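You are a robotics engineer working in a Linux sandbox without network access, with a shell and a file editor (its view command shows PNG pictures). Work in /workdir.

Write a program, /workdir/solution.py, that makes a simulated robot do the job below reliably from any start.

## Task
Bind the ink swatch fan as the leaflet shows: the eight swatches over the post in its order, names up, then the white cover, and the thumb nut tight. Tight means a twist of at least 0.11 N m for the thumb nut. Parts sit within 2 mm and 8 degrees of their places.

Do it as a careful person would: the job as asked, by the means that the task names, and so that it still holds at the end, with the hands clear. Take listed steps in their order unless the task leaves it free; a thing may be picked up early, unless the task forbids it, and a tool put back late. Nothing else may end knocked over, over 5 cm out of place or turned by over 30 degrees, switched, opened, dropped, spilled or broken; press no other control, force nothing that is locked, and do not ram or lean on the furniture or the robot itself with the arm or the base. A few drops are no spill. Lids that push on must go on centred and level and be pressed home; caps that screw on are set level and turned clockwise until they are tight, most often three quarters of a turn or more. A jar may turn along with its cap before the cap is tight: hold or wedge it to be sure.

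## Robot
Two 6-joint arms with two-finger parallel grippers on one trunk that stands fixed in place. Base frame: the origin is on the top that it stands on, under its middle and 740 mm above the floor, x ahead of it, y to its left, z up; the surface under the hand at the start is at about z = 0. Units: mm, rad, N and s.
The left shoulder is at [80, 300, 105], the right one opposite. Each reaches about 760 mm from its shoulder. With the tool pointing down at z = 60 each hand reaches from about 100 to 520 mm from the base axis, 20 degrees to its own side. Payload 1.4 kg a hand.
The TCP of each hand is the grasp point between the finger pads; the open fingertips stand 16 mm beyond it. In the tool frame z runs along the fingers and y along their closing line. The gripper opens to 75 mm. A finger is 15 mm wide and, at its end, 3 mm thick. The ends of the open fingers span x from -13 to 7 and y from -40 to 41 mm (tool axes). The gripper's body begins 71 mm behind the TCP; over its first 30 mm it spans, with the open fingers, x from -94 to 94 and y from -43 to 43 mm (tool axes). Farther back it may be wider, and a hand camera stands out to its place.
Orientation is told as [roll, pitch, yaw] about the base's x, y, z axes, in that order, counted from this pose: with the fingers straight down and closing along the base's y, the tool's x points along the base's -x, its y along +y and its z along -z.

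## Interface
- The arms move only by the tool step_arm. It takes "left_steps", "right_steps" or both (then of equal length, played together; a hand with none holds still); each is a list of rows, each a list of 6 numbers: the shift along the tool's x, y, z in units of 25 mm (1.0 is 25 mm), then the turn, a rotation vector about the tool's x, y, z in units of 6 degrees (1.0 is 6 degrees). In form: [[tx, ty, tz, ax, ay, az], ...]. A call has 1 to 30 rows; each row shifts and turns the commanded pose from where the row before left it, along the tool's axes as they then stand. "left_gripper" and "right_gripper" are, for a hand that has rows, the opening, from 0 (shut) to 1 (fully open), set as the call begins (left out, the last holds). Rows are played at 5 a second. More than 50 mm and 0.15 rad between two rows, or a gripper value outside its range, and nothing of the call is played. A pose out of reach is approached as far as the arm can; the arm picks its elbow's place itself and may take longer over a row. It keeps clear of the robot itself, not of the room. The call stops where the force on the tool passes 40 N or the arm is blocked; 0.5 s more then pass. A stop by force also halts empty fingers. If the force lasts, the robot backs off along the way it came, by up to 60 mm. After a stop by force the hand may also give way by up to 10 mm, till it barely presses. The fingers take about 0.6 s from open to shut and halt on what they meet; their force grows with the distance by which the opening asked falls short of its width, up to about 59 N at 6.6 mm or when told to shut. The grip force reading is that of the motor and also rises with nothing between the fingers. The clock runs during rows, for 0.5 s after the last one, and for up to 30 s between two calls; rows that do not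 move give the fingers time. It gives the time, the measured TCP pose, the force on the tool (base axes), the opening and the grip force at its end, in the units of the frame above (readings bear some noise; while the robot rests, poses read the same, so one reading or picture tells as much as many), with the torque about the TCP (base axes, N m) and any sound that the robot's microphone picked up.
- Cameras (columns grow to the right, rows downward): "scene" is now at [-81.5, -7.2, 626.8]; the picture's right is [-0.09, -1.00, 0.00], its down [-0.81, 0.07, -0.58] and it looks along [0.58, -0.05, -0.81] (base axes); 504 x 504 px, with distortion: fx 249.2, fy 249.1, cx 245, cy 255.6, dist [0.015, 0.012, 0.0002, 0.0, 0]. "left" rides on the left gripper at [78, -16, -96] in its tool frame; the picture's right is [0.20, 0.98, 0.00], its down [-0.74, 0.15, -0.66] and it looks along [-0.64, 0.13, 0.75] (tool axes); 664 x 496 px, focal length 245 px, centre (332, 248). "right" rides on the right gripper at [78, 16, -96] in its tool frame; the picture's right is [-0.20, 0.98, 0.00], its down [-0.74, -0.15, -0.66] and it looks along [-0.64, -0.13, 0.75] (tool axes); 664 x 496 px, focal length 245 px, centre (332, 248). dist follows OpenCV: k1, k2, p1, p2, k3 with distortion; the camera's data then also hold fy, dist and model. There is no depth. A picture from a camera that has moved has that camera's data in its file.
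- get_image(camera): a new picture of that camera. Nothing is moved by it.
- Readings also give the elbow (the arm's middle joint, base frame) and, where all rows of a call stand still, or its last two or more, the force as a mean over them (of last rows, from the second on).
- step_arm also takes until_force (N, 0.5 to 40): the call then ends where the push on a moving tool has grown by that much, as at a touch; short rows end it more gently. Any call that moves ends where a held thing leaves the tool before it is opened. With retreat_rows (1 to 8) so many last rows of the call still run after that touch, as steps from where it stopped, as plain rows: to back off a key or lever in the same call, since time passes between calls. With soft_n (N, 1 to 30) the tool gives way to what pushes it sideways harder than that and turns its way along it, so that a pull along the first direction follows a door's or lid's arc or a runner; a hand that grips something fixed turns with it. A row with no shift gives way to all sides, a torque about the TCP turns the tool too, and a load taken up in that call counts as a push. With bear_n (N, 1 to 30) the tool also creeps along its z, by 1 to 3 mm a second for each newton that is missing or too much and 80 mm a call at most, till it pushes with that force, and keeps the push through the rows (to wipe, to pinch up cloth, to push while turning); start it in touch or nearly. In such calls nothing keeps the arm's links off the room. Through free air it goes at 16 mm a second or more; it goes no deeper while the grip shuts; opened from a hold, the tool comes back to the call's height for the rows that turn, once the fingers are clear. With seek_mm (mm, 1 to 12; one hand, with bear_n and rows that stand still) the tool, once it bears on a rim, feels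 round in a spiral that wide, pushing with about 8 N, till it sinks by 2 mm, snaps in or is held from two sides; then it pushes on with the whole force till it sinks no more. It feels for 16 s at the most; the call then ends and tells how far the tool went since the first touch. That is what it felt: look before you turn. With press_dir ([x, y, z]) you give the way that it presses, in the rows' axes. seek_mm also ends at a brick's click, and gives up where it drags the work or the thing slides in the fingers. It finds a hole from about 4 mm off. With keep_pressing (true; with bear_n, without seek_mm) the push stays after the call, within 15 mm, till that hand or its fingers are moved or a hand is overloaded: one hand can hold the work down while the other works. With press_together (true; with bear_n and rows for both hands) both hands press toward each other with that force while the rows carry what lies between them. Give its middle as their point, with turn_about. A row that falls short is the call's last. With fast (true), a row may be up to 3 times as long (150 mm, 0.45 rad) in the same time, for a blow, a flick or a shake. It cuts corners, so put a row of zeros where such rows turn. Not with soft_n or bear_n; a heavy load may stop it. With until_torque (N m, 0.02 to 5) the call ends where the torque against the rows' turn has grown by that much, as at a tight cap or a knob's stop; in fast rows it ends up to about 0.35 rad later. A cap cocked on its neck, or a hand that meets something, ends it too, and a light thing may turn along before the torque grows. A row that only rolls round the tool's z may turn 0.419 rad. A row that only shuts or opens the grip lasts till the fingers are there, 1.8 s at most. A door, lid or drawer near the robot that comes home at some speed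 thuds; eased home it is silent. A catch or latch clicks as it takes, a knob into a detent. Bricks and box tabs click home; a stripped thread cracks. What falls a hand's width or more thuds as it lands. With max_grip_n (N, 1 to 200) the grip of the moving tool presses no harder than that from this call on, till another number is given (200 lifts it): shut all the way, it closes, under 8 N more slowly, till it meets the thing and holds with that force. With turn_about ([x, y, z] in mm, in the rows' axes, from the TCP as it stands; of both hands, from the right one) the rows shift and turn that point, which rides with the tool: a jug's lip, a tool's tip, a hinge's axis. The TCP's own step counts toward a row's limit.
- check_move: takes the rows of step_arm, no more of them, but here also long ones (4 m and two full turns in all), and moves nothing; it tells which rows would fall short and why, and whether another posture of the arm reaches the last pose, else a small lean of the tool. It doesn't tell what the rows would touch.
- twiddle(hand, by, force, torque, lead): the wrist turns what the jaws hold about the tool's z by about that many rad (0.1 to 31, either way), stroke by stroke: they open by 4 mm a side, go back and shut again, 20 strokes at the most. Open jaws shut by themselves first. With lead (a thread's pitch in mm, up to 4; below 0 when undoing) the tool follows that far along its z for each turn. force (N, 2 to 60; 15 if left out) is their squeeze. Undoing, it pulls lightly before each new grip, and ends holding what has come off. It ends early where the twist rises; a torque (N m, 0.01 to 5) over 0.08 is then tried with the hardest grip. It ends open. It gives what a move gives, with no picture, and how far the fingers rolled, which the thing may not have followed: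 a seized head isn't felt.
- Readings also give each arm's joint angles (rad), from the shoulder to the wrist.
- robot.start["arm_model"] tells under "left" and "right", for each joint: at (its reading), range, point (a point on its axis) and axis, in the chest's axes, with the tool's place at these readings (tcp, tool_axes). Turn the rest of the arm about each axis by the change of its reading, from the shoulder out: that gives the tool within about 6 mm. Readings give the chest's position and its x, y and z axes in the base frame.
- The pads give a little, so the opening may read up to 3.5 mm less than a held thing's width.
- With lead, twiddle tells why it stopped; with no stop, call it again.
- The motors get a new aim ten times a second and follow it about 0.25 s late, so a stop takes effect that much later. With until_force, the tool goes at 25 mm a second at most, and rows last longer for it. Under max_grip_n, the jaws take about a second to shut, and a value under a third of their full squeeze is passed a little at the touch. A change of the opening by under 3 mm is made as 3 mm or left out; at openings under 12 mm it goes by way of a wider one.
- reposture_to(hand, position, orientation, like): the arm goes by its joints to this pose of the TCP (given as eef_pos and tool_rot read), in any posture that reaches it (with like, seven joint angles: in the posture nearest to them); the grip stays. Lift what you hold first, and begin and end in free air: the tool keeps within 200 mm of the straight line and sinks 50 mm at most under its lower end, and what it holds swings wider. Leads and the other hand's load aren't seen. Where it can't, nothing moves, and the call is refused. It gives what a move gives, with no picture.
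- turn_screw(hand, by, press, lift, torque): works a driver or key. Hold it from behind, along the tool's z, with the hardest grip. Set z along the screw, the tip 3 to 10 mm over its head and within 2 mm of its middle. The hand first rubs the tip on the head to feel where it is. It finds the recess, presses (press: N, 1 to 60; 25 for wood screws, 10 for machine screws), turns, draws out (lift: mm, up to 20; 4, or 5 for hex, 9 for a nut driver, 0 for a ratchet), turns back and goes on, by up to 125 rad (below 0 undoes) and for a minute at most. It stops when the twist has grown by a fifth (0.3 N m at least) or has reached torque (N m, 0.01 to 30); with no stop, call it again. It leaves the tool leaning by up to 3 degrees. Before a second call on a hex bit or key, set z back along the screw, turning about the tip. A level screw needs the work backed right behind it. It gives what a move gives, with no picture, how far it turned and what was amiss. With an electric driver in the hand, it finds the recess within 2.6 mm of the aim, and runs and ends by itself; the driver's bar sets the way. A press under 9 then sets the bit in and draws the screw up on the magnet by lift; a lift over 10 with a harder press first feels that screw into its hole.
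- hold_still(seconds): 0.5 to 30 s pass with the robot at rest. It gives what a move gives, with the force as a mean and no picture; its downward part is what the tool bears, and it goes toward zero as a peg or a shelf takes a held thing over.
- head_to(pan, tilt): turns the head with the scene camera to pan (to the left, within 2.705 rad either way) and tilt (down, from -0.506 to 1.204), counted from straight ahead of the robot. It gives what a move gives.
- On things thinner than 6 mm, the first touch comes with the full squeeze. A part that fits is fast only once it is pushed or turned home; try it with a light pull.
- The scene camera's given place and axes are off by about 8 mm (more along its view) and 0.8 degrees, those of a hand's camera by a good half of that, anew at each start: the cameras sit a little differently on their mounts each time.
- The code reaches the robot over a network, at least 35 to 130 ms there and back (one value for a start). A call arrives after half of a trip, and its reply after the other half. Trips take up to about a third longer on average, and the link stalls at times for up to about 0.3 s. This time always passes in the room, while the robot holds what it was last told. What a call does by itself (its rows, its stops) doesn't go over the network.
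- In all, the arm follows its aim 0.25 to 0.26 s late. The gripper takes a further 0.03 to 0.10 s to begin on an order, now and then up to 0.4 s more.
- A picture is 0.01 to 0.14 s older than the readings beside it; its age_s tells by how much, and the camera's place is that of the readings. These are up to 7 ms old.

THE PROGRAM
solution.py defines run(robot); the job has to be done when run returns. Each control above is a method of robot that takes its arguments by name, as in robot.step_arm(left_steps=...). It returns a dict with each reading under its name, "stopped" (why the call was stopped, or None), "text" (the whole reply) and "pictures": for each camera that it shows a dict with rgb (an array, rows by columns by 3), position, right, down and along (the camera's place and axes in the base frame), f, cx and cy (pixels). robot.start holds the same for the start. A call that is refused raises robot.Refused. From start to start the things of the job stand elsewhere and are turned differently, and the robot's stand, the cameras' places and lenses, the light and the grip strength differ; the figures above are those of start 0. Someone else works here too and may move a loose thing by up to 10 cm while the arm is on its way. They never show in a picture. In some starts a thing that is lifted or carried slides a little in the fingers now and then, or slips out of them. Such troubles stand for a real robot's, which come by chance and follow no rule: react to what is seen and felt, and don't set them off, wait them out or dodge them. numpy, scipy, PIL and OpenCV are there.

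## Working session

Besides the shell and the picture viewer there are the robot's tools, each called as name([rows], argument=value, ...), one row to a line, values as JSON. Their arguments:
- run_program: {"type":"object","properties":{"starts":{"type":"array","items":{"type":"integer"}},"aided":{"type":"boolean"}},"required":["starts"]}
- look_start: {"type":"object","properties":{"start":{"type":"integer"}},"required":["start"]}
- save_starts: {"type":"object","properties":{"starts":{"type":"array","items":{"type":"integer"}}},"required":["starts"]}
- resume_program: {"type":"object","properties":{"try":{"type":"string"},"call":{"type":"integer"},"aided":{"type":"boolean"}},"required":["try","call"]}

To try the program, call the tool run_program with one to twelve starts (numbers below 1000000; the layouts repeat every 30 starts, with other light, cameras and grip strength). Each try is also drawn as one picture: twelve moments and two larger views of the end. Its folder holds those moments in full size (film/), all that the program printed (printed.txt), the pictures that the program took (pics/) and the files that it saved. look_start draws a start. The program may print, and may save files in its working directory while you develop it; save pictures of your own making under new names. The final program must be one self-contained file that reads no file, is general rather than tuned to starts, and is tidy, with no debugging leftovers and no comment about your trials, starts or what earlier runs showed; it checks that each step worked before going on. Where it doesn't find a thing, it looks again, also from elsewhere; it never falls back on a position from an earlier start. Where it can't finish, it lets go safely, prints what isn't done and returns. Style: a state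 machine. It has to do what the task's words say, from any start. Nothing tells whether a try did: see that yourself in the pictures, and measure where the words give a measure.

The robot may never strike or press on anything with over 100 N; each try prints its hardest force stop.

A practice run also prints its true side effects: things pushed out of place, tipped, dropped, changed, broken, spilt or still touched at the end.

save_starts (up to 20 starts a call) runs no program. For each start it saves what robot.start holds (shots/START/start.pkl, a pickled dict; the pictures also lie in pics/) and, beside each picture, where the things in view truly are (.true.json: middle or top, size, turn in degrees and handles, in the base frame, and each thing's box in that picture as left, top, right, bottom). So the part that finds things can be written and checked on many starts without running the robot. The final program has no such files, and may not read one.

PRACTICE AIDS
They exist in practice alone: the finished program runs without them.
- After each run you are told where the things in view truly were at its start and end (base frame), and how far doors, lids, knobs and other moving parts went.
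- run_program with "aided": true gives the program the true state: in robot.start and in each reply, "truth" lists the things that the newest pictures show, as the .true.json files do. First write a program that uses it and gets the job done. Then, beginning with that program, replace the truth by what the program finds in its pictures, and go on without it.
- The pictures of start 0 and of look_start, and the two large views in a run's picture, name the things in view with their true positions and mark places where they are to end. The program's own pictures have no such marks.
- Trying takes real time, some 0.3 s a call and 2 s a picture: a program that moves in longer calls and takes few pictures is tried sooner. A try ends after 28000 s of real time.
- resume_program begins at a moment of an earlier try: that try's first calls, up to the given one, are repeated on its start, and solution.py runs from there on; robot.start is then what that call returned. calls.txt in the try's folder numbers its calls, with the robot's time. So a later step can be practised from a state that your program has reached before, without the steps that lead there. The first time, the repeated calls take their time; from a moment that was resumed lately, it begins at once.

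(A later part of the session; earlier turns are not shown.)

```bash
cd /workdir; cat src/c_arm.py
```

```text
# ---------------------------------------------------------------- the arms

JOINTS = [0, 1, 3, 4, 5, 6]     # the places of the six real joints in the robot's lists
JOINT_FRICTION = np.array([6, 12, 12, 9, 7, 10]) * 1e-3   # how far a joint trails its command
MAX_LAG = 0.025                                           # how far it sags besides
HAND_POINTS = np.array([(0, 0, 0), (78, 0, -96), (-78, 0, -96)])    # the TCP, the camera, the gripper's back
FOOT_ROOM = np.array([145, 88])     # how far the first two keep from the arms' feet
RISKY = 0.04    # what counts as the margin of a pose that the robot may refuse for being close to itself


class Interrupted(Exception):
    """A step didn't go as meant."""


class Kinematics:
    """One arm's joint geometry, as the motors read it."""

    def __init__(self, model, chest):
        self.rest = np.array(model["at"])[JOINTS]
        self.limits = np.array(model["range"])[JOINTS]
        self.points = np.array(model["point"])[JOINTS] + chest
        self.axes = np.array(model["axis"])[JOINTS]
        self.axes /= np.linalg.norm(self.axes, axis=1, keepdims=True)
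        self.tool = pose(np.array(model["tcp"]) + chest, square_up(np.array(model["tool_axes"]).T))
        roll_point, roll_axis = self.points[5], self.axes[5]
        wrist = roll_point + roll_axis * ((self.points[4] - roll_point) @ roll_axis)
        self.wrist = carry(inverse(self.tool), wrist)
        outward = np.cross(self.axes[1], UP)
        plane = [(p - self.points[0]) @ outward + 1j * p[2] for p in (*self.points[1:4], wrist)]
        self.shoulder, self.links = plane[0], np.diff(plane)
        tool_z = self.tool[:3, 2]
        self.signs = np.sign([self.axes[0] @ UP, -1, -1, -1,
                              np.cross(self.axes[4], tool_z) @ self.axes[1], roll_axis @ tool_z])
        self.rest_angles = self.angles(self.tool)[0]

    def forward(self, joints):
        """The tool's pose, and each joint's axis and a point on it."""
        frame, points, axes = np.eye(4), [], []
        for point, axis, angle in zip(self.points, self.axes, joints - self.rest):
            points.append(carry(frame, point))
            axes.append(frame[:3, :3] @ axis)
            spin = turn(axis * angle)
            frame = frame @ pose(point - spin @ point, spin)
        return frame @ self.tool, np.array(points), np.array(axes)

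    def angles(self, tool):
        """Geometric angles of the six joints for a pose, and the elbow's bend."""
        wrist = carry(tool, self.wrist)
        radial = wrist[:2] - self.points[0, :2]
        heading = np.arctan2(radial[1], radial[0])
        x_axis, _, z_axis = tool[:3, :3].T @ turn(heading * UP)
        hand = np.angle(z_axis[0] + 1j * z_axis[2])
        upper, fore, last = np.abs(self.links)
        span = np.hypot(*radial) + 1j * wrist[2] - last * np.exp(1j * hand) - self.shoulder
        bend = np.arccos(np.clip((abs(span) ** 2 - upper ** 2 - fore ** 2) / (2 * upper * fore), -1, 1))
        lift = np.angle(span) + np.arctan2(fore * np.sin(bend), upper + fore * np.cos(bend))
        swing_axis = np.array([np.sin(hand), 0, -np.cos(hand)])
        roll = np.arctan2(np.cross(swing_axis, x_axis) @ z_axis, swing_axis @ x_axis)
        return np.array([heading, lift, -bend, hand - lift + bend, np.arcsin(z_axis[1]), roll]), bend

    def solve(self, tool):
        """Joint angles for a pose, and their margin to a limit, the stretched arm, the feet or the trunk."""
        angles, bend = self.angles(tool)
        joints = self.rest + self.signs * wrap(angles - self.rest_angles)
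        x, y, _ = carry(tool, HAND_POINTS).T
        ahead, beside = x - self.points[0, 0], np.abs(y) - abs(self.points[0, 1])
        margins = np.r_[joints - self.limits[:, 0], self.limits[:, 1] - joints, (bend - 0.3) / 2,
                        (np.hypot(ahead, beside)[:2] - FOOT_ROOM) / 150, ahead[0] / 150,
                        RISKY + np.maximum(ahead + 10, 0) / 150]
        return joints, margins.min()

    def within_limits(self, tool):
        """The pose, turned about the TCP as far as it takes to keep every joint in its range."""
        for _ in range(30):
            joints = self.solve(tool)[0]
            excess = joints - np.clip(joints, *(self.limits + (0.01, -0.01)).T)
            if not excess.any():
                break
            tool = pose(tool[:3, 3], self.forward(joints - 0.01 * np.sign(excess))[0][:3, :3])
        return tool


class ReadingError:
    """Kalman filter for the twist from the tool's read pose to its true pose.

    The twist is a sum of effects that follow the posture, plus a rest that fades as the arm
    moves on, plus the joints' play.
    """

    REST = spread(2.5, 2.5, 2.0, 0.5, 0.5, 0.5)
    PLAY = spread(0.7, 0.7, 0.4, 0.08, 0.08, 0.12)

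    def __init__(self, kinematics, joints):
        self.kinematics, self.joints = kinematics, joints
        count = self.effects(joints).shape[1]
        self.state = np.zeros(count)
        self.covariance = np.eye(count)
        self.covariance[-6:, -6:] = self.REST

    def effects(self, joints):
        tool, points, axes = self.kinematics.forward(joints)
        tcp, outward = tool[:3, 3], np.cross(axes[1], UP)
        stretch = ((tcp - points[0]) @ outward - 330) / 120
        usual = np.array([-44 * outward - 239 * UP, -44 * outward - 199 * UP, -44 * outward])
        arms = np.array([*(tcp - points[3:] - usual), *np.zeros((8, 3)), *(tcp - points)])
        turns = np.radians([3.5 * axes[3], 2 * axes[4], 2.5 * axes[5], axes[1], axes[4], UP,
                            0.7 * outward, 0.7 * stretch * axes[1], *(0.5 * tool[:3, :3].T),
                            *(0.8 * axes)])
        shifts = np.array([*(7 * np.eye(3)), *(2 * tool[:3, :3].T), 4 * outward, 4 * axes[1],
                           3 * stretch * outward, 2 * stretch * UP])
        return np.block([[np.cross(turns, arms), turns], [shifts, 0 * shifts], [np.eye(6)]]).T

    def memory(self, joints):
        fade = np.ones(len(self.state))
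        fade[-6:] = np.exp(-np.linalg.norm((joints - self.joints) * [2, 1, 1, 1, 1, 0.6]) / 1.2)
        return fade

    def twist(self, joints):
        return self.effects(joints) @ (self.state * self.memory(joints))

    def advance(self, joints):
        """Go on to a new posture; gives the doubt about the twist there."""
        fade = self.memory(joints)
        self.joints, self.state = joints, self.state * fade
        self.covariance *= np.outer(fade, fade)
        self.covariance[-6:, -6:] += (1 - fade[-1] ** 2) * self.REST + 0.5 * self.PLAY
        effects = self.effects(joints)
        return effects @ self.covariance @ effects.T + 0.2 * self.PLAY

    def learn(self, twist, doubt, surprise, remaining):
        """Take in a measured twist; an unforeseen part of it goes to the rest that fades."""
        self.covariance[-6:, -6:] += surprise
        gain = self.covariance @ self.effects(self.joints).T @ np.linalg.inv(doubt + surprise)
        self.state += gain @ (twist - self.twist(self.joints))
        self.covariance -= gain @ (doubt + surprise - remaining) @ gain.T


class Arm:
    """One arm with its camera. Poses given to it and by it are true poses of the tool."""

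    def __init__(self, robot, side):
        self.robot, self.side = robot, side
        self.take(robot.start)
        self.kinematics = Kinematics(robot.start["arm_model"][side],
                                     np.array(robot.start["chest position"]))
        self.command = self.read_pose
        self.lag = np.zeros(6)      # of the joints behind their command, friction aside
        self.error = ReadingError(self.kinematics, self.joints)
        self.outside = 1 if side == "left" else -1
        mirror = np.array([1, self.outside, 1])
        self.nominal_mount = pose(LEFT_CAMERA_AT * mirror, square_up(
            LEFT_CAMERA_AXES * mirror[:, None] * (self.outside, 1, 1)))
        self.mount_twists = [measure_mount(robot.start["pictures"][side], self.nominal_mount)]
        self.held = None            # a Thing in the tool frame
        self.shortfalls = []        # postures that the arm didn't get to
        self.adrift = False         # whether the last of them has left the commanded pose in doubt

    def reading(self, name):
        return self.reply[f"{self.side}_{name}"]

    def take(self, reply):
        self.reply = reply
        spin = Rotation.from_euler("xyz", self.reading("tool_rot")).as_matrix()
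        self.read_pose = pose(self.reading("eef_pos"), spin @ TOOL_DOWN)

    @property
    def joints(self):
        return self.kinematics.solve(self.read_pose)[0]

    @property
    def tool(self):
        return nudge(self.read_pose, self.error.twist(self.joints))

    @property
    def opening(self):
        return self.reading("width")

    @property
    def loads(self):
        """What the hand holds, in the base frame: one thing or none."""
        return [self.held.at(self.tool @ self.held.frame)] if self.held else []

    @property
    def mount(self):
        return nudge(pose(TIP), np.median(self.mount_twists, 0)) @ pose(-TIP) @ self.nominal_mount

    @property
    def camera(self):
        return self.tool @ self.mount

    def holds(self):
        """Whether the fingers press on something as wide as the part that they have taken."""
        return (self.held is not None and abs(self.opening - grip_width(self.held.name)) < 3
                and self.reading("grasp_force") > 5)

    def solve(self, tool):
        """Joint angles that bring the tool to a pose, and their margin."""
        joints, margin = self.kinematics.solve(tool)
        for _ in range(2):
            joints, margin = self.kinematics.solve(nudge(tool, -self.error.twist(joints)))
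        return joints, min([margin] + [RISKY + np.linalg.norm(joints - other) / 2 for other in self.shortfalls])

    def pointing(self, position, pitch=0.0, roll=0.0):
        """The tool's pose at a position, pointing down and outwards from this arm's base."""
        heading = np.arctan2(*(position[:2] - self.kinematics.points[0, :2])[::-1])
        return pose(position, turn(heading * UP) @ turn((0, pitch, 0)) @ turn(roll * UP) @ TOOL_DOWN)

    def posture(self, joints):
        return self.kinematics.forward(joints)[0]

    def play(self, frames, opening=None, **options):
        """Command the read poses, each in a row of its own or, if it is too far for one, in several."""
        stops, rows = [self.command], []
        for frame in frames:
            twist = twist_between(stops[-1], frame)
            count = 1 + int(max(np.linalg.norm(twist[:3]) / 48, np.linalg.norm(twist[3:]) / 0.145))
            for _ in range(count):
                shift, spin = twist.reshape(2, 3) @ stops[-1][:3, :3] / count
                rows.append(np.r_[shift / 25, np.degrees(spin) / 6].tolist())
                stops.append(nudge(stops[-1], twist / count))
        if opening is not None:
            options[f"{self.side}_gripper"] = opening / FULL_OPENING
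        for first in range(0, len(rows), 30):
            self.take(self.robot.step_arm(**{f"{self.side}_steps": rows[first:first + 30]}, **options))
            self.command = stops[min(first + 30, len(rows))]
            if self.reply["stopped"]:
                self.command = self.read_pose
                raise Interrupted(self.reply["stopped"])
            if "out of reach" in self.reply["text"] or np.linalg.norm((self.command - self.read_pose)[:3, 3]) > 35:
                self.shortfalls.append(self.kinematics.solve(frames[-1])[0])
                self.command, self.adrift = self.posture(self.joints + self.lag), True
                raise Interrupted(f"the {self.side} hand fell short of its pose")

    def path(self, start, end, step, spin):
        """Poses on the straight line between two postures, turned as the joints would turn them."""
        first, last = self.posture(start), self.posture(end)
        count = 1 + int(max(np.linalg.norm(last[:3, 3] - first[:3, 3]) / step,
                            np.linalg.norm((end - start)[[0, 4, 5]]) / spin,
                            np.linalg.norm(twist_between(first, last)[3:]) / spin))
        return [self.kinematics.within_limits(pose(first[:3, 3] + share * (last[:3, 3] - first[:3, 3]),
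                                                   self.posture(start + share * (end - start))[:3, :3]))
                for share in np.arange(1, count + 1) / count]

    def friction(self, tool):
        """How far the joints trail their command while the tool sinks."""
        low, high = (self.kinematics.solve(shifted(tool, dz * UP))[0] for dz in (-5, 5))
        return JOINT_FRICTION * np.r_[1, np.sign(low - high)[1:4], 1, 1]

    def route(self, targets, step, spin=0.1):
        joints, frames = self.kinematics.solve(self.command)[0], []
        for target in targets:
            frames += self.path(joints, target, step, spin)
            joints = target
        return frames

    def move(self, *tools, step=25.0, **options):
        """Go through the poses in straight lines."""
        self.play(self.route([self.solve(tool)[0] + self.lag for tool in tools], step), **options)
        if self.adrift:
            self.command, self.adrift = self.posture(self.joints + self.lag), False

    def arrive(self, *tools, step=25.0, **options):
        """Go through the poses, and reach the last with every joint coming from the same side.

        So the joints' friction and play are the same each time, and their lag can be learned.
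        """
        friction = self.friction(tools[-1])
        targets = [self.solve(tool)[0] + self.lag for tool in tools]
        last_rows = [self.posture(targets[-1] + share * friction) for share in (-2.5, -0.5, 0.4, 0.8, 1, 1)]
        targets[-1] = targets[-1] - 2.5 * friction
        self.play(self.route(targets, step) + last_rows, **options)
        commanded = self.kinematics.solve(self.command)[0]
        change = np.clip(commanded - self.joints - friction - self.lag, -MAX_LAG, MAX_LAG)
        lag = self.lag + change * (0.9 if len(tools) > 1 else 0.45)
        self.lag = np.clip(lag, -MAX_LAG, MAX_LAG)
        # What the joints can't account for is a drift of the commanded pose as it is counted here.
        self.command = nudge(self.command, twist_between(self.posture(commanded),
                                                         self.posture(commanded + self.lag - lag)))

    def sink(self, tool, step=4.0, **options):
        """Go on downwards to a pose after arriving over it."""
        frames = self.route([self.solve(tool)[0] + self.lag + self.friction(tool)], step)
        self.play(frames + frames[-1:], **options)

    def follow(self, tools, **options):
        """Go along closely spaced poses, leading each joint by its friction."""
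        targets = np.array([self.solve(tool)[0] for tool in tools])
        lead = 0.7 * JOINT_FRICTION * np.tanh(np.gradient(targets, axis=0) / 0.002)
        self.play(self.route(targets + self.lag + lead, 25.0, 0.14), **options)

    def grip(self, opening, rows=3, **options):
        self.play([self.command] * rows, opening, **options)

    def view(self):
        """A new picture, from where the camera is thought to be."""
        picture = self.robot.get_image(camera=self.side)["pictures"][self.side]
        if len(self.mount_twists) < 3 and self.opening > FULL_OPENING - 0.5:
            self.mount_twists.append(measure_mount(picture, self.nominal_mount))
        view = View(picture, self.tool, self.mount)
        view.mask_gripper(self.opening)
        return view
```

```bash
cd /workdir; cat src/d_table.py
```

```text
# ---------------------------------------------------------------- what is on the table

PARTS = ORDER + ("nut",)
SURPRISE = floating(6, 1.5)                 # how far off a pose may be if its picture doesn't fit
ON_POST = spread(0.25, 0.25, 1, 0.2, 0.2, 0.1)
CLOSE_RANGE = 280.0
IN_HAND = spread(1.5, 0.3, 1.2, 0.5, 2, 0.5)    # a part between the pads, in the tool's axes
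SLIPPED = spread(8, 0.5, 10, 8, 12, 1)
TILTED = spread(4, 4, 4, 10, 5, 4)              # a plate that rests on something, in its own axes
FOOTPRINT = grid(np.linspace(-0.48, 0.48, 13), np.linspace(-0.46, 0.46, 5), 0).reshape(-1, 3)
SLOPES = grid(0.7 * np.arange(-2, 3), 1.4 * np.arange(-2, 3), 0).reshape(-1, 3)


def pinched(held):
    """A held part's pose in the tool frame, centred between the pads and a plate squared to them."""
    frame = held.frame
    if held.name != "nut":
        side = frame[:3, 1] * np.sign(frame[1, 1])
        frame = nudge(frame, np.r_[0, 0, 0, np.cross(side, (0, 1, 0))])
    return shifted(frame, (0, -frame[1, 3], 0))


def looks_right(view, part, match, occluders=()):
    return match.agreement >= 0.6 and colour_share(view, part, occluders) > 0.5


def is_the_other(view, part, things):
    """Whether a pale plate that was known before has now been fitted to the other pale one."""
    if part.name not in PALE or not part.hole_known:
        return False
    other, = set(PALE) - {part.name}
    face = face_of(view, part, things)
    return face == FACES[other] or face != FACES[part.name] and any(
        thing.name == other and np.linalg.norm(thing.position - part.position) < 6 for thing in things)


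def refit(view, part, guesses, occluders):
    """Fit a part from several guesses at its pose and doubt: the best copy and its match, or None."""
    fits = []
    for frame, doubt in guesses:
        trial = part.at(frame, doubt)
        match_colours(view, [trial], doubt, False, occluders)
        match = fit_outlines(view, FIXED, [trial], 5, occluders)[1][part.name]
        if looks_right(view, trial, match, occluders) and not is_the_other(view, trial, occluders):
            fits.append((trial, match))
            if match.agreement > 0.85 and match.count > 0.6 * len(part.shape.points):
                break
    return max(fits, key=lambda fit: fit[1].hits, default=None)


class Sighting:
    """A fit of a hand camera's pose, and of the landmarks in its view, to a picture."""

    def __init__(self, view, tool, doubt, surprise, table, occluders):
        view.carrier, self.surprise = tool, surprise
        self.things = [thing.at(thing.frame) for thing in table.landmarks()
                       if view.sees(carry(thing.frame, thing.shape.points)).sum() > 10]
        landmarks = [thing for thing in self.things if thing.doubt is not ROUGHLY and not thing.leans]
        if surprise.any():
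            match_colours(view, [thing for thing in landmarks if thing.doubt is not FIXED],
                          doubt + surprise, True, occluders)
        self.remaining, self.matches = fit_outlines(view, doubt + surprise, landmarks, 8, occluders, tool)
        self.carrier = view.carrier
        self.total = hits, count = np.sum([(0, 0)] + [(match.hits, match.count) for match in self.matches.values()], 0)
        self.share = hits / max(count, 80) - 0.03 * surprise.any()


class Table:
    """The board with its jig, the parts that lie loose and those that are bound."""

    def __init__(self, jig):
        self.place_jig(jig)
        self.loose, self.bound = {}, []
        self.nut = None         # once it is on the post
        self.scores = {}        # of the finds that await a closer look
        self.rejected = []      # finds that a closer look didn't bear out
        self.last_places = {}   # where each part was last seen or let go of

    def place_jig(self, jig):
        self.jig = flat_pose(*jig[:2, 3], BACK_TOP, yaw_of(jig))
        self.board = Thing("board", shifted(self.jig, (BOARD_TOP - BACK_TOP) * UP), lying(0.3, 0.05))
        self.fixtures = [Thing(name, shifted(self.jig, (REST_TOP - BACK_TOP) * UP), FIXED)
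                         for name in ("blocks", "bars")]
        self.back = Thing("back", self.jig, lying(0.2, 0.1))
        self.post = carry(self.jig, (HOLE_AT, 0, POST_TOP - BACK_TOP))

    @property
    def top(self):
        """The uppermost plate in the jig."""
        return self.bound[-1] if self.bound else self.back

    def solids(self):
        return [self.back, *self.bound, *self.loose.values()] + [self.nut] * bool(self.nut)

    def landmarks(self):
        return [self.board, *self.fixtures, self.top, *self.loose.values()] + [self.nut] * bool(self.nut)

    def behind_board(self, points):
        """How far points lie beyond the board's far edge, where the leaflet stands."""
        return (points - self.jig[:3, 3]) @ self.jig[:3, 1] * np.sign(self.jig[0, 1]) - BOARD_WIDTH / 2

    def heights(self, points, without=None):
        """The height of whatever stands at each point, with some room around it."""
        local = carry(inverse(self.jig), points)[..., :2]
        along, across = np.abs(local).T
        layers = [BOARD_TOP * ((along < BOARD_LENGTH / 2 + 2) & (across < BOARD_WIDTH / 2 + 2)),
                  REST_TOP * (np.abs(local[:, None] - BARS) < BAR_SIZE / 2 + 2).all(2).any(1),
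                  REST_TOP * ((np.abs(along - 55) < 12) & (across < 26)),
                  self.top.position[2] * ((along < 62) & (across < 21)),
                  POST_TOP * (np.hypot(local[:, 0] - HOLE_AT, across) < 7),
                  PIN_TOP * (np.hypot(local[:, 0] - PIN_AT[0], across - PIN_AT[1]) < 7),
                  np.clip((self.behind_board(points) - LEAFLET_GAP) / np.tan(LEAFLET_LEAN), 0, LEAFLET_HEIGHT)]
        layers += [thing.position[2] * thing.covers(points, 3)
                   for thing in self.loose.values() if thing.name != without]
        return np.max(layers, 0)

    def resting(self, name, places, yaw):
        """The poses in which a part comes to rest when it is let down at places, turned by a yaw."""
        size, spin = SHAPES[name].size, turn(yaw * UP)
        foot = FOOTPRINT * size * (0.1 if name == "nut" else 1)
        floor = self.heights((places[:, None] + foot @ spin.T).reshape(-1, 3), name).reshape(len(places), 1, -1)
        slopes = np.zeros((len(places), 1, 3))
        for step in (0.3, 0.1, 0.03):
            trials = slopes + step * SLOPES
            middles = (floor - trials @ foot.T).max(2) + 2 * (trials ** 2).sum(2)
            slopes = np.take_along_axis(trials, middles.argmin(1)[:, None, None], 1)
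        tops = (floor - slopes @ foot.T).max((1, 2)) + size[2]
        tilts = turn(np.cross(np.arctan(slopes[:, 0]), UP))
        return np.array([pose((*place[:2], top), spin @ tilt) for place, top, tilt in zip(places, tops, tilts)])

    def settle(self, part):
        """Level a part that lies level on the table, the board, its bars or the stack; tells whether it does."""
        floors = np.r_[0, BOARD_TOP, REST_TOP, self.heights(part.position[None], part.name)] + part.shape.size[2]
        floor = floors[np.abs(floors - part.position[2]).argmin()]
        lean, gap = (10, 4) if part.name == "nut" else (2.5, 1.5)
        level = tilt_of(part.frame) < np.radians(lean) and abs(floor - part.position[2]) < gap
        if level:
            part.frame = flat_pose(*part.position[:2], floor, yaw_of(part.frame))
        return level

    def find_missing(self, view):
        """Search a picture for the parts that aren't bound and whose places aren't known."""
        for name in sorted(PARTS[len(self.bound):], key=lambda name: name in PALE):
            if name in self.loose and self.loose[name].doubt is not ROUGHLY:
                continue
            middle, reach = self.jig[:2, 3] - (48, 0), (222, 430)
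            if name in self.last_places:
                middle, reach = self.last_places[name], (170, 170)
            height = (BOARD_TOP if name == "nut" else REST_TOP) + SHAPES[name].size[2]
            points = grid(*(np.arange(at - span, at + span, CELL) for at, span in zip(middle, reach)), height)
            taken = ([thing for thing in self.solids() if thing.name != name]
                     + [thing for thing in self.rejected if thing.name == name])
            score, frame = search_plane(view, name, points, taken)
            log("find", name, round(score, 2), frame[:2, 3])
            if score > self.scores.get(name, 0.3):
                self.scores[name] = score
                self.loose[name] = Thing(name, frame, ROUGHLY)

    def guesses(self, view, part):
        """The likeliest poses, with their doubts, at which a part may have come to rest near its place."""
        places = part.position + grid(*[np.arange(-70, 71, 10.0)] * 2, 0).reshape(-1, 3)
        turns = np.radians([0] if part.name == "nut" else np.arange(-45, 46, 7.5))
        frames = np.vstack([self.resting(part.name, places, yaw_of(part.frame) + by) for by in turns])
        scores = rate_poses(view, part, frames)
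        ends = frames[:, None, :3, 3] + np.array([[-50], [50]]) * frames[:, None, :3, 0]
        for _ in range(4):
            best = scores.argmax()
            scores[(np.linalg.norm(ends - ends[best], axis=2) < 15).all(1)] = -np.inf
            if tilt_of(frames[best]) < 0.01:
                yield frames[best], lying(5, 4)
            if part.name != "nut":
                yield frames[best], in_axes(frames[best], TILTED)

    def let_go(self, part):
        """Note that a part has left the fingers at a pose, and so lies about under that."""
        frame, = self.resting(part.name, part.position[None], yaw_of(part.frame))
        self.loose[part.name] = Thing(part.name, frame, ROUGHLY, min(part.hole_clue, 0.4), part.face_down)
        self.last_places[part.name] = part.position

    def doubt(self, name):
        if name in self.loose:
            self.loose[name].doubt = ROUGHLY

    def reject(self, name):
        self.scores.pop(name, None)
        if name in self.loose:
            self.rejected.append(self.loose.pop(name))

    def swap_pale(self):
        """The grey swatch and the cover have been taken for each other."""
        places = [self.loose.pop(name, None) for name in PALE]
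        for name, place in zip(PALE[::-1], places):
            self.last_places.pop(name, None)
            if place and name in PARTS[len(self.bound):]:
                self.loose[name] = Thing(name, place.frame, ROUGHLY)
                self.scores[name] = 1.0

    def scene_view(self, picture):
        """A later scene picture, lined up on the board."""
        view = View(picture)
        view.balance(self.board, self.solids())
        fit_outlines(view, floating(8, 0.8), [self.board.at(self.board.frame)], 8, self.solids())
        return view

    def accept(self, view, seat):
        """Count a part as bound if a picture shows it at its place."""
        is_nut = seat.name == "nut"
        seen = seat.at(shifted(seat.frame, 5 * is_nut * UP), ON_POST if is_nut else lying(1, 1))
        _, matches = fit_outlines(view, FIXED, [seen], 5)
        shift, turned = np.split(twist_between(seat.frame, seen.frame), 2)
        log("accept", matches[seat.name].hits, matches[seat.name].count, colour_share(view, seen), is_nut or face_of(view, seen), shift, np.degrees(turned))
        match = matches[seat.name]
        if not (match.hits > 0.5 * max(match.count, 50) and colour_share(view, seen) > (0.5 if is_nut else 0.85)
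                and np.linalg.norm(shift[:2]) < 2.5 and abs(turned[2]) < np.radians(4)):
            return False
        if is_nut:
            self.nut = seen
            return True
        if face_of(view, seen) != FACES[seat.name]:
            return False
        # A plate that is perched on the post or a pin leaves the outline of the one under it in view.
        rival = refit(view, seat, self.guesses(view, seat), ())
        log("rival", rival and (rival[1].hits, round(np.abs(rival[0].corners() - seen.corners()).max(), 1)))
        if rival and rival[1].hits > match.hits + 10 and np.abs(rival[0].corners() - seen.corners()).max() > 9:
            return False
        seat.frame = flat_pose(*seen.position[:2], seat.position[2], yaw_of(seen.frame))
        self.bound.append(seat)
        return True

    def observe(self, arm):
        """Take a hand picture and fit to it the load, the arm's error and the things in view."""
        view = arm.view()
        doubt = arm.error.advance(arm.joints)
        view.carrier = arm.tool
        view.balance(self.board, self.solids() + arm.loads)
        if arm.held:
            self.fit_load(arm, view)
        occluders = self.solids() + arm.loads
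        fits = []
        for surprise in (0 * SURPRISE, SURPRISE):
            fits.append(Sighting(view, arm.tool, doubt, surprise, self, occluders))
            if fits[-1].share > 0.9:
                break
        best = max(fits, key=lambda fit: fit.share)
        view.carrier = best.carrier
        view.debug = dict(total=best.total, matches=best.matches, innovation=twist_between(arm.tool, view.carrier), tries=len(fits), things=best.things, joints=arm.joints, twist=twist_between(arm.read_pose, view.carrier), remaining=best.remaining, doubt=doubt, holes={})
        if best.share < 0.5:
            return view
        view.seen.add("table")
        arm.error.learn(twist_between(arm.read_pose, view.carrier), doubt, best.surprise, best.remaining)
        for thing in best.things:
            match = best.matches.get(thing.name, Match(thing.shape))
            if self.nut and thing.name == "nut" and looks_right(view, thing, match):
                self.nut.frame = flat_pose(*self.post[:2], thing.position[2], 0)
                view.seen.add("nut")
            elif thing.name in self.loose and np.linalg.norm(thing.position - view.eye) < CLOSE_RANGE:
                self.update(view, thing, match, occluders)
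        if "mixed up" in view.seen:
            self.swap_pale()
        return view

    def update(self, view, part, match, occluders):
        """Take in what a picture shows at a loose part's place."""
        stored = self.loose[part.name]
        if not looks_right(view, part, match, occluders) or is_the_other(view, part, occluders):
            in_view = find_edges(view, stored, 1, () if stored.doubt is ROUGHLY else occluders)[0]
            if len(in_view) < 0.5 * stored.shape.rim.sum() or stored.shape.ends[in_view].sum() < 10:
                return
            part, match = refit(view, stored, self.guesses(view, stored), occluders) or (None, None)
            log("refit", stored.name, part and (match.hits, match.count, tw(twist_between(stored.frame, part.frame))))
        self.scores.pop(stored.name, None)
        if part:
            part.doubt = CLOSELY if self.settle(part) else ASKEW
        if stored.name != "nut":
            if part:
                self.read_face(view, part, occluders)
        elif not (part and part.doubt is CLOSELY):
            part = self.leaning_nut(view, stored) if len(self.bound) == len(ORDER) else None
        if not part:
            return self.doubt(stored.name)
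        self.loose[part.name] = part
        view.seen.add(part.name)
        if part.hole_known:
            self.last_places[part.name] = part.position

    def leaning_nut(self, view, nut):
        """A stand-in for a nut that shows its colour but doesn't lie level; None if it isn't there."""
        middle = brass_patch(view, nut.position - NUT_HEAD / 2 * UP)
        if middle is None:
            return None
        ring = np.pad(round_edge(0, NUT_RADIUS + 3, 1, 36)[0], ((0, 0), (0, 1)))
        for _ in range(2):
            heights = self.heights(middle + ring, "nut")
            if not nut.leans:
                sight = middle - view.eye
                middle = view.eye + sight * (heights.min() + NUT_RADIUS - view.eye[2]) / sight[2]
        slope = (heights - heights.mean()) @ ring
        return nut.at(flat_pose(*middle + NUT_HEAD / 2 * UP, np.arctan2(slope[1], slope[0])), LEANING)

    @staticmethod
    def read_face(view, plate, occluders):
        """See which face a plate shows, and weigh up which end has the hole."""
        face = face_of(view, plate, occluders)
        view.debug["holes"][plate.name] = (face, round(float(hole_evidence(view, plate, occluders)), 2))
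        its_own = face in ("blank", FACES[plate.name])
        if its_own:
            plate.face_down = face == "blank"
        if its_own or plate.hole_known:
            clue = plate.hole_clue + hole_evidence(view, plate, occluders)
            plate.hole_clue = min(abs(clue), 1.0)
            if clue < 0:
                plate.frame = plate.frame @ HALF_TURN
        elif face and plate.name in PALE:
            view.seen.add("mixed up")

    @staticmethod
    def fit_load(arm, view):
        """Fit the held part, which may have slid or tipped between the pads."""
        close, tool = view.with_fingers(), view.carrier
        if arm.held.leans:
            if brass_patch(close, carry(tool @ arm.held.frame, -NUT_HEAD / 2 * UP)) is not None:
                view.seen.add("load")
            return

        def fit(frame, doubt, reach):
            load = arm.held.at(frame, doubt)
            return load, fit_outlines(close, FIXED, [load], reach)[1][load.name]

        for slipped in (False, True):
            guess = arm.held.at(tool @ (arm.held.frame if slipped else pinched(arm.held)))
            doubt = in_axes(tool, IN_HAND)
            if slipped:
                slip = in_axes(tool if guess.name == "nut" else guess.frame, SLIPPED)
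                match_colours(close, [guess], slip, False)
                doubt = doubt + slip / 9
            load, match = fit(guess.frame, doubt, 5)
            if not match.shows_bore:
                # A plate's end has an upper and a lower edge; the hole tells which one was matched.
                for other in [fit(load.frame @ pose((along, 0, 0)), doubt, 2) for along in (-2.5, 2.5)]:
                    if other[1].shows_bore and other[1].hits > match.hits - 4:
                        load, match = other
            view.load_match = match.hits, match.count, bool(match.shows_bore), round(float(colour_share(close, load)), 2)
            if looks_right(close, load, match):
                arm.held.frame = inverse(close.carrier) @ load.frame
                view.seen.add("load")
                return


def survey(picture):
    """Map the table from a scene picture; None if the jig isn't in it."""
    view = View(picture)
    ahead = grid(np.arange(260.0, 380.0, 8), np.arange(-100.0, 100.0, 8), BOARD_TOP).reshape(-1, 3)
    view.board_colour = lit_colour(view.sample(view.project(ahead)))
    score, frame = search_plane(view, "back", grid(np.arange(140, 500, CELL), np.arange(-260, 260, CELL), BACK_TOP))
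    if score < 0.3:
        return None
    back = Thing("back", frame, lying(3, 3))
    fit_outlines(view, FIXED, [back], 2)
    table = Table(back.frame)
    view.balance(table.board, [back])
    table.find_missing(view)
    for part in table.loose.values():
        part.doubt = lying(3, 3)
        fit_outlines(view, FIXED, [part], 3, table.solids())
    board = table.board.at(table.board.frame, lying(4, 2))
    parts = [thing.at(thing.frame, lying(5, 3)) for thing in table.loose.values()]
    things = [board, back, *parts]
    _, matches = fit_outlines(view, spread(0.02, 0.02, 12, 0.6, 0.6, 0.01), things, 5, things)
    table.place_jig(board.frame)
    for part in parts:
        part.doubt = ABOUT if part.name != "nut" and matches[part.name].agreement > 0.7 else ROUGHLY
        table.loose[part.name] = part
    return table
```

```bash
cd /workdir; cat src/e_plan.py
```

```text
# ---------------------------------------------------------------- planning

TRAVEL_HEIGHT = 63.0        # of the fingertips and the load, over the post
PRESS_DEPTH = 3.0           # how far a command goes into a surface to keep a light push on it
THREADING_HOLD = 40.0       # where along a plate it is held for threading: beside its hole
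TURNING_HOLD = 49.0         # and for turning it over: at an end
SLOPES_OVER = np.radians(np.linspace(75, 3, 25))    # those of a plate that is laid over, once past upright
PLAY, TIGHT_PLAY = 14.0, 7.0    # by how much the fingers open beyond a part
CRAMPED = 0.05              # what counts as the margin of a grasp with little room beside the fingers
DRAGGING_OPENING, DRAG = 12.0, 35.0
OPEN_BOARD = np.array([-80.0, 0.0])     # the free place before the jig, counted from it
BESIDE_JIG, BEYOND_BOARD = tuple(range(-140, 141, 20)), (-380, -360, -340, 340, 360, 380)
PITCHES = np.radians([0, -8, -15, -22, -29])
NUT_PITCHES = np.radians([0, -4, -8, -12])
CARRYING_PITCHES = np.radians([0, -15, -29, 15, 29])
ALL_ROUND = np.radians(np.arange(0, 360, 15))
FINGER_ENDS = np.array([(x, y, 16.0) for x in (-4.2, 7) for y in (-20, 20)])


def clear_opening(name, play=PLAY):
    return grip_width(name) + play


@functools.lru_cache(maxsize=None)
def gripper_points(width, opening):
    """Points on the gripper's underside, from shut on a width to an opening."""
    fingers = [(x, side * y, z) for z in np.arange(16, -63, -6.0) for side in (1, -1)
               for x in np.linspace(-4.2 - 0.9 * (16 - z), 7 + 0.1 * (16 - z), 2 + int((16 - z) / 8))
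               for y in np.linspace(width / 2 + 1, opening / 2 + 3 + 0.25 * (16 - z), 3)]
    body = grid(np.linspace(-98, 98, 17), np.linspace(-66, 66, 12), -60).reshape(-1, 3)
    return np.vstack([fingers, body])


def raised(tool, held=None):
    """The pose lifted to the height at which the hand travels."""
    points = carry(tool, FINGER_ENDS if held is None else np.vstack([FINGER_ENDS, held.corners()]))
    return shifted(tool, max(TRAVEL_HEIGHT - points[:, 2].min(), 0) * UP)


def setting_down(held, place):
    """The tool's pose that holds a part just over its place on the board, with the fingers' ends level."""
    tool = place @ inverse(pinched(held))
    lowest = min(carry(tool, FINGER_ENDS)[:, 2].min() - 1, carry(tool, held.corners())[:, 2].min())
    return shifted(tool, max(BOARD_TOP - lowest, 0) * UP)


def turning_over(held, place):
    """The tool's poses that stand a held plate on its free end and lay it over, other face up, at a place.

    On the way down the tool turns against the plate, which pivots between the pads.
    """
    underside = -thickness(held.name) * UP
    tool = pose(underside, turn((np.pi, 0, 0))) @ inverse(pinched(held))
    pads = carry(tool, TIP) * (1, 0, 0) + underside / 2
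    side = np.sign(pads[0])
    foot, axis = underside - (side * PLATE_LENGTH / 2, 0, 0), np.array([0, -side, 0])
    tools = [shifted(place, -2 * PRESS_DEPTH * np.sin(slope) * UP) @ turned_about(foot, slope * axis)
             @ turned_about(pads, 1.7 * (SLOPES_OVER[0] - slope) * axis) @ tool for slope in SLOPES_OVER]
    floor = carry(place, underside)[2]
    return [shifted(tool, max(floor - carry(tool, FINGER_ENDS)[:, 2].min(), 0) * UP) for tool in tools]


class Grasp:
    """A way for an arm to hold a part; yaw, pitch and the place along it are in the part's frame.

    A level grasp shuts the fingers on a level line, though the plate's sides lie at different heights.
    """

    def __init__(self, arm, yaw, pitch, along, play=PLAY, level=False):
        self.arm, self.pitch, self.along, self.play, self.level = arm, pitch, along, play, level
        self.key = (arm.side, yaw, pitch, along, play, level)
        self.spin = turn(yaw * UP) @ turn((0, pitch, 0)) @ TOOL_DOWN

    def seen_as(self, part):
        """The frame in which the grasp is made: the part's, or that levelled to its lower side."""
        roll = roll_of(part.frame) * self.level
        return part.frame @ pose(rotation=turn((-roll, 0, 0))) @ pose(-abs(np.sin(roll)) * PLATE_WIDTH / 2 * UP)

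    def tool(self, part):
        """The tool's pose on a part, with the fingers' ends a little past its middle."""
        middle = NUT_HEAD / 2 if part.name == "nut" else thickness(part.name) / 2
        return self.seen_as(part) @ pose((self.along, 0, -middle) - self.spin @ (TIP - 3.2 * UP), self.spin)


class Planner:
    """Chooses how to take a part and, if need be, where to lay it out for a better hold."""

    def __init__(self, table, arms):
        self.table, self.arms = table, arms
        self.setbacks = collections.Counter()       # by part and grasp

    def reach_down(self, grasp, part):
        """The tool's pose for a grasp, as deep as what lies under the part lets the fingers go.

        Also gives the room that is left under the fingers' ends; below 0 if they stand short.
        """
        tool = grasp.tool(part)
        ends = carry(tool, FINGER_ENDS * (1, grip_width(part.name) / PLATE_WIDTH, 1))
        room = (ends[:, 2] - self.table.heights(ends, part.name)).min()
        return shifted(tool, max(-room, 0) * UP), room

    def clear(self, tool, name, opening=None):
        """Whether the hand touches nothing at a pose, but for the named part."""
        opening = opening or clear_opening(name)
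        points = carry(tool, gripper_points(min(grip_width(name), opening), opening))
        return (points[:, 2] > self.table.heights(points, name) - 1.5).all()

    def lookout(self, point, variant):
        """An arm and a pose from which its camera sees a point; each variant gives another view."""
        jig, options = self.table.jig, []
        limits = np.array([BOARD_LENGTH / 2 + 30, BOARD_WIDTH / 2, 0])
        on_board = np.clip(carry(inverse(jig), point), -limits, limits)
        for share, arm, back, pitch in itertools.product((1, 0.8, 0.6), self.arms, (0, 50, 100), PITCHES):
            point = np.r_[carry(jig, share * on_board)[:2], (105, 80, 130)[variant]]
            tool = shifted(arm.pointing(point, pitch, (0, 0.9, -0.9)[variant]), back * arm.pointing(point)[:3, 0])
            margin = arm.solve(tool)[1]
            score = min(margin, 0.2) + 0.2 * pitch - 0.001 * back + 1e-5 * arm.outside * point[1]
            options.append(((margin > 0.02 and self.clear(tool, "red"), share, score), arm, tool))
        return max(options, key=lambda option: option[0])[1:]

    def around_post(self, arm, pitch, roll, height):
        """The tool's pose with the fingertips at a height on the post's axis, turned about that by a roll."""
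        tips = np.r_[self.table.post[:2], height]
        return pose(tips, turn(roll * UP) @ arm.pointing(tips, pitch)[:3, :3]) @ pose(-TIP)

    def roll_range(self, grasp):
        """The least and the greatest roll that a hand can take with the nut on the post."""
        def furthest(rolls):
            free = [grasp.arm.solve(self.around_post(grasp.arm, grasp.pitch, roll, POST_TOP))[1] > 0.08
                    for roll in rolls]
            return rolls[max(np.argmin(free + [False]) - 1, 0)]

        return [furthest(side * np.arange(0.6, 1.85, 0.1)) for side in (-1, 1)]

    def freedom(self, grasp, part):
        """The arm's margin to its limits at and over a grasp; below 0 if the hand would collide."""
        margin = grasp.arm.solve(grasp.tool(part))[1]
        if margin < 0:
            return margin
        tool = self.reach_down(grasp, part)[0]
        hold = -carry(inverse(grasp.seen_as(part)) @ tool, FINGER_ENDS)[:, 2].min()
        opening = clear_opening(part.name, grasp.play)
        if hold < 0.5 * part.shape.side or not self.clear(tool, part.name, opening):
            return -1.0
        if not self.clear(tool, part.name, opening + 8):
            margin = min(margin, CRAMPED)
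        return min(margin, grasp.arm.solve(raised(tool))[1])

    def seat(self, name):
        """A part at its place in the jig."""
        base = self.table.jig @ pose((HOLE_AT * (name == "nut"), 0, 0))
        top = self.table.top.position[2] + SHAPES[name].size[2]
        return Thing(name, flat_pose(*base[:2, 3], top, yaw_of(base)), lying(0.6, 0.6), 1.0)

    def threading_grasps(self, name):
        """Holds that keep the hole in the camera's view, with their margins at the post."""
        seat = self.seat(name)
        if name == "nut":
            for pitch in NUT_PITCHES:
                margins = {arm: min(arm.solve(self.around_post(arm, pitch, roll, height))[1]
                                    for roll in (-0.8, 0, 0.8) for height in (PIN_TOP, TRAVEL_HEIGHT + 5))
                           for arm in self.arms}
                if max(margins.values()) > 0.1:
                    break
            return [(margins[arm], Grasp(arm, yaw, pitch, 0)) for arm in self.arms for yaw in ALL_ROUND]
        grasps = [Grasp(arm, np.pi, pitch, THREADING_HOLD) for arm in self.arms for pitch in PITCHES]
        rated = [(min(grasp.arm.solve(tool)[1] for tool in (grasp.tool(seat), raised(grasp.tool(seat)))),
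                  grasp) for grasp in grasps]
        return [(margin, grasp) for margin, grasp in rated if margin > 0]

    def turning_grasps(self, plate):
        """Holds at a plate's end, aimed at its other end, by which it can be turned over; with their margins."""
        grasps = [Grasp(arm, yaw, PITCHES[-1], -np.cos(yaw) * TURNING_HOLD) for arm in self.arms for yaw in (0, np.pi)]
        return [(0.15, grasp) for grasp in grasps
                if self.turning_place(grasp.arm, plate.at(inverse(grasp.tool(plate)) @ plate.frame)) is not None]

    def best(self, rated_grasps, part, least):
        """The grasp that suits a part best, of those with a margin of at least `least`."""
        best_score, best_grasp = -np.inf, None
        for margin, grasp in rated_grasps:
            if margin >= least:
                margin = min(margin, self.freedom(grasp, part))
            score = (min(margin, 0.25) - 0.25 * abs(grasp.pitch) - 0.001 * abs(grasp.along)
                     + 0.02 * grasp.play - 0.02 * grasp.level - 0.05 * self.setbacks[part.name, grasp.key])
            if margin >= least and score > best_score:
                best_score, best_grasp = score, grasp
        return best_grasp

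    def free_places(self, name, stations=BESIDE_JIG):
        """Poses at which a part can lie flat, at these distances along the board; those nearest the jig first."""
        jig, (length, width, height) = self.table.jig, SHAPES[name].size
        outline = grid(np.linspace(-length / 2 - 3, length / 2 + 3, 11),
                       np.linspace(-width / 2 - 6, width / 2 + 6, 5), 0).reshape(-1, 3)
        inner = (np.abs(outline[:, :2]) < (0.45 * length, 0.45 * width)).all(1)
        centres = carry(jig, grid(stations, np.arange(-110, 111, 10.0), 0)).reshape(-1, 3)
        places = []
        for yaw in yaw_of(jig) + ALL_ROUND:
            points = centres[:, None] + outline @ turn(yaw * UP).T
            heights = self.table.heights(points.reshape(-1, 3), name).reshape(len(centres), -1)
            floors = heights[:, inner].min(1)
            free = heights.max(1) <= np.minimum(floors, BOARD_TOP)
            places += [flat_pose(*centre[:2], floor + height, yaw) for centre, floor in zip(centres[free], floors[free])]
        return sorted(places, key=lambda place: np.linalg.norm(place[:2, 3] - jig[:2, 3] - OPEN_BOARD))

    def place_for(self, arm):
        """A free place where an arm can lay down its load as it holds it, or None."""
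        for place in self.free_places(arm.held.name):
            tool = setting_down(arm.held, place)
            if arm.solve(tool)[1] > 0.1 and self.clear(tool, arm.held.name):
                return place
        return None

    def turning_place(self, arm, held):
        """A free place where an arm can turn over a plate that it holds, or None."""
        arc = np.array(turning_over(held, np.eye(4))[::2])
        for place in self.free_places(held.name, BESIDE_JIG + BEYOND_BOARD):
            tools = place @ arc
            if (all(arm.solve(tool)[1] > 0.12 for tool in (*tools[::4], raised(tools[0], held)))
                    and all(self.clear(shifted(tool, -6 * UP), held.name) for tool in tools[:-2])
                    and self.clear(tools[-1], held.name, clear_opening(held.name) + 8)):
                return place
        return None

    def plan(self, part, in_the_way=False):
        """A grasp, and where to lay the part out unless that grasp serves to thread or turn it; or None."""
        serving = self.turning_grasps(part) if part.face_down else self.threading_grasps(part.name)
        yaws = ALL_ROUND if part.name == "nut" and not part.leans else (0, np.pi)
        holds = [0] if part.name == "nut" else (0, -20, 20, -35, 35, -49, 49)
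        levels = (False, True) if abs(roll_of(part.frame)) > np.radians(4) else (False,)
        carrying = [Grasp(*choice) for choice in itertools.product(
            self.arms, yaws, CARRYING_PITCHES, holds, (PLAY, TIGHT_PLAY), levels)]
        carrying = [(self.freedom(grasp, part), grasp) for grasp in carrying]
        for least in (0.15, 0.08, 0.03):
            grasp = not (part.leans or in_the_way) and self.best(serving, part, least)
            if grasp:
                return grasp, None
            if any(max([0] + [margin for margin, _ in rated]) < least for rated in (serving, carrying)):
                continue
            for place in self.free_places(part.name):
                laid = part.at(place)
                grasp = self.best(serving, laid, least) and self.best(carrying, laid, least)
                if grasp:
                    return grasp, place
        return None

    def make_room(self, part):
        """The name of a neighbour that keeps a part from being taken, and a plan to move it; or None."""
        loose = self.table.loose
        outline = carry(part.frame, part.shape.points)
        for other in [thing for thing in loose.values() if thing is not part and thing.covers(outline, 25).any()]:
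            del loose[other.name]
            helps = self.plan(part)
            loose[other.name] = other
            plan = helps and self.plan(other, in_the_way=True)
            if plan:
                return other.name, plan
        return None

    def drag(self, part):
        """A way to drag a part by its top out of a place where it can't be taken: (arm, from, to), or None."""
        outline = carry(part.frame, part.shape.points[part.shape.rim] * (0.9, 0.8, 1) - part.shape.size[2] * UP)
        before = np.maximum(self.table.heights(outline, part.name), outline[:, 2])
        options = []
        for index, heading in enumerate(ALL_ROUND[::2]):
            shift = DRAG * turn((yaw_of(part.frame) + heading) * UP)[:, 0]
            shares = np.linspace(0, 1, 8)
            if any((self.table.heights(outline + share * shift, part.name) > before + 1).any() for share in shares):
                continue
            inwards = -np.linalg.norm((part.position + shift - self.table.jig[:3, 3])[:2] - OPEN_BOARD) / 500
            for arm, pitch, roll in itertools.product(self.arms, PITCHES[::2], (0, 0.9, -0.9)):
                start = arm.pointing(part.position, pitch, roll) @ pose(-TIP)
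                start = shifted(start, (part.position[2] - carry(start, FINGER_ENDS)[:, 2].min()) * UP)
                end = shifted(start, shift)
                margin = min(arm.solve(tool)[1] for tool in (raised(start), start, end))
                if margin > 0.05 and all(self.clear(shifted(start, share * shift), part.name, DRAGGING_OPENING)
                                         for share in shares):
                    score = min(margin, 0.2) + 0.2 * pitch + inwards - 0.1 * self.setbacks[part.name, index]
                    options.append((score, index, arm, start, end))
        if not options:
            return None
        _, index, *choice = max(options, key=lambda option: option[0])
        self.setbacks[part.name, index] += 1
        return choice
```

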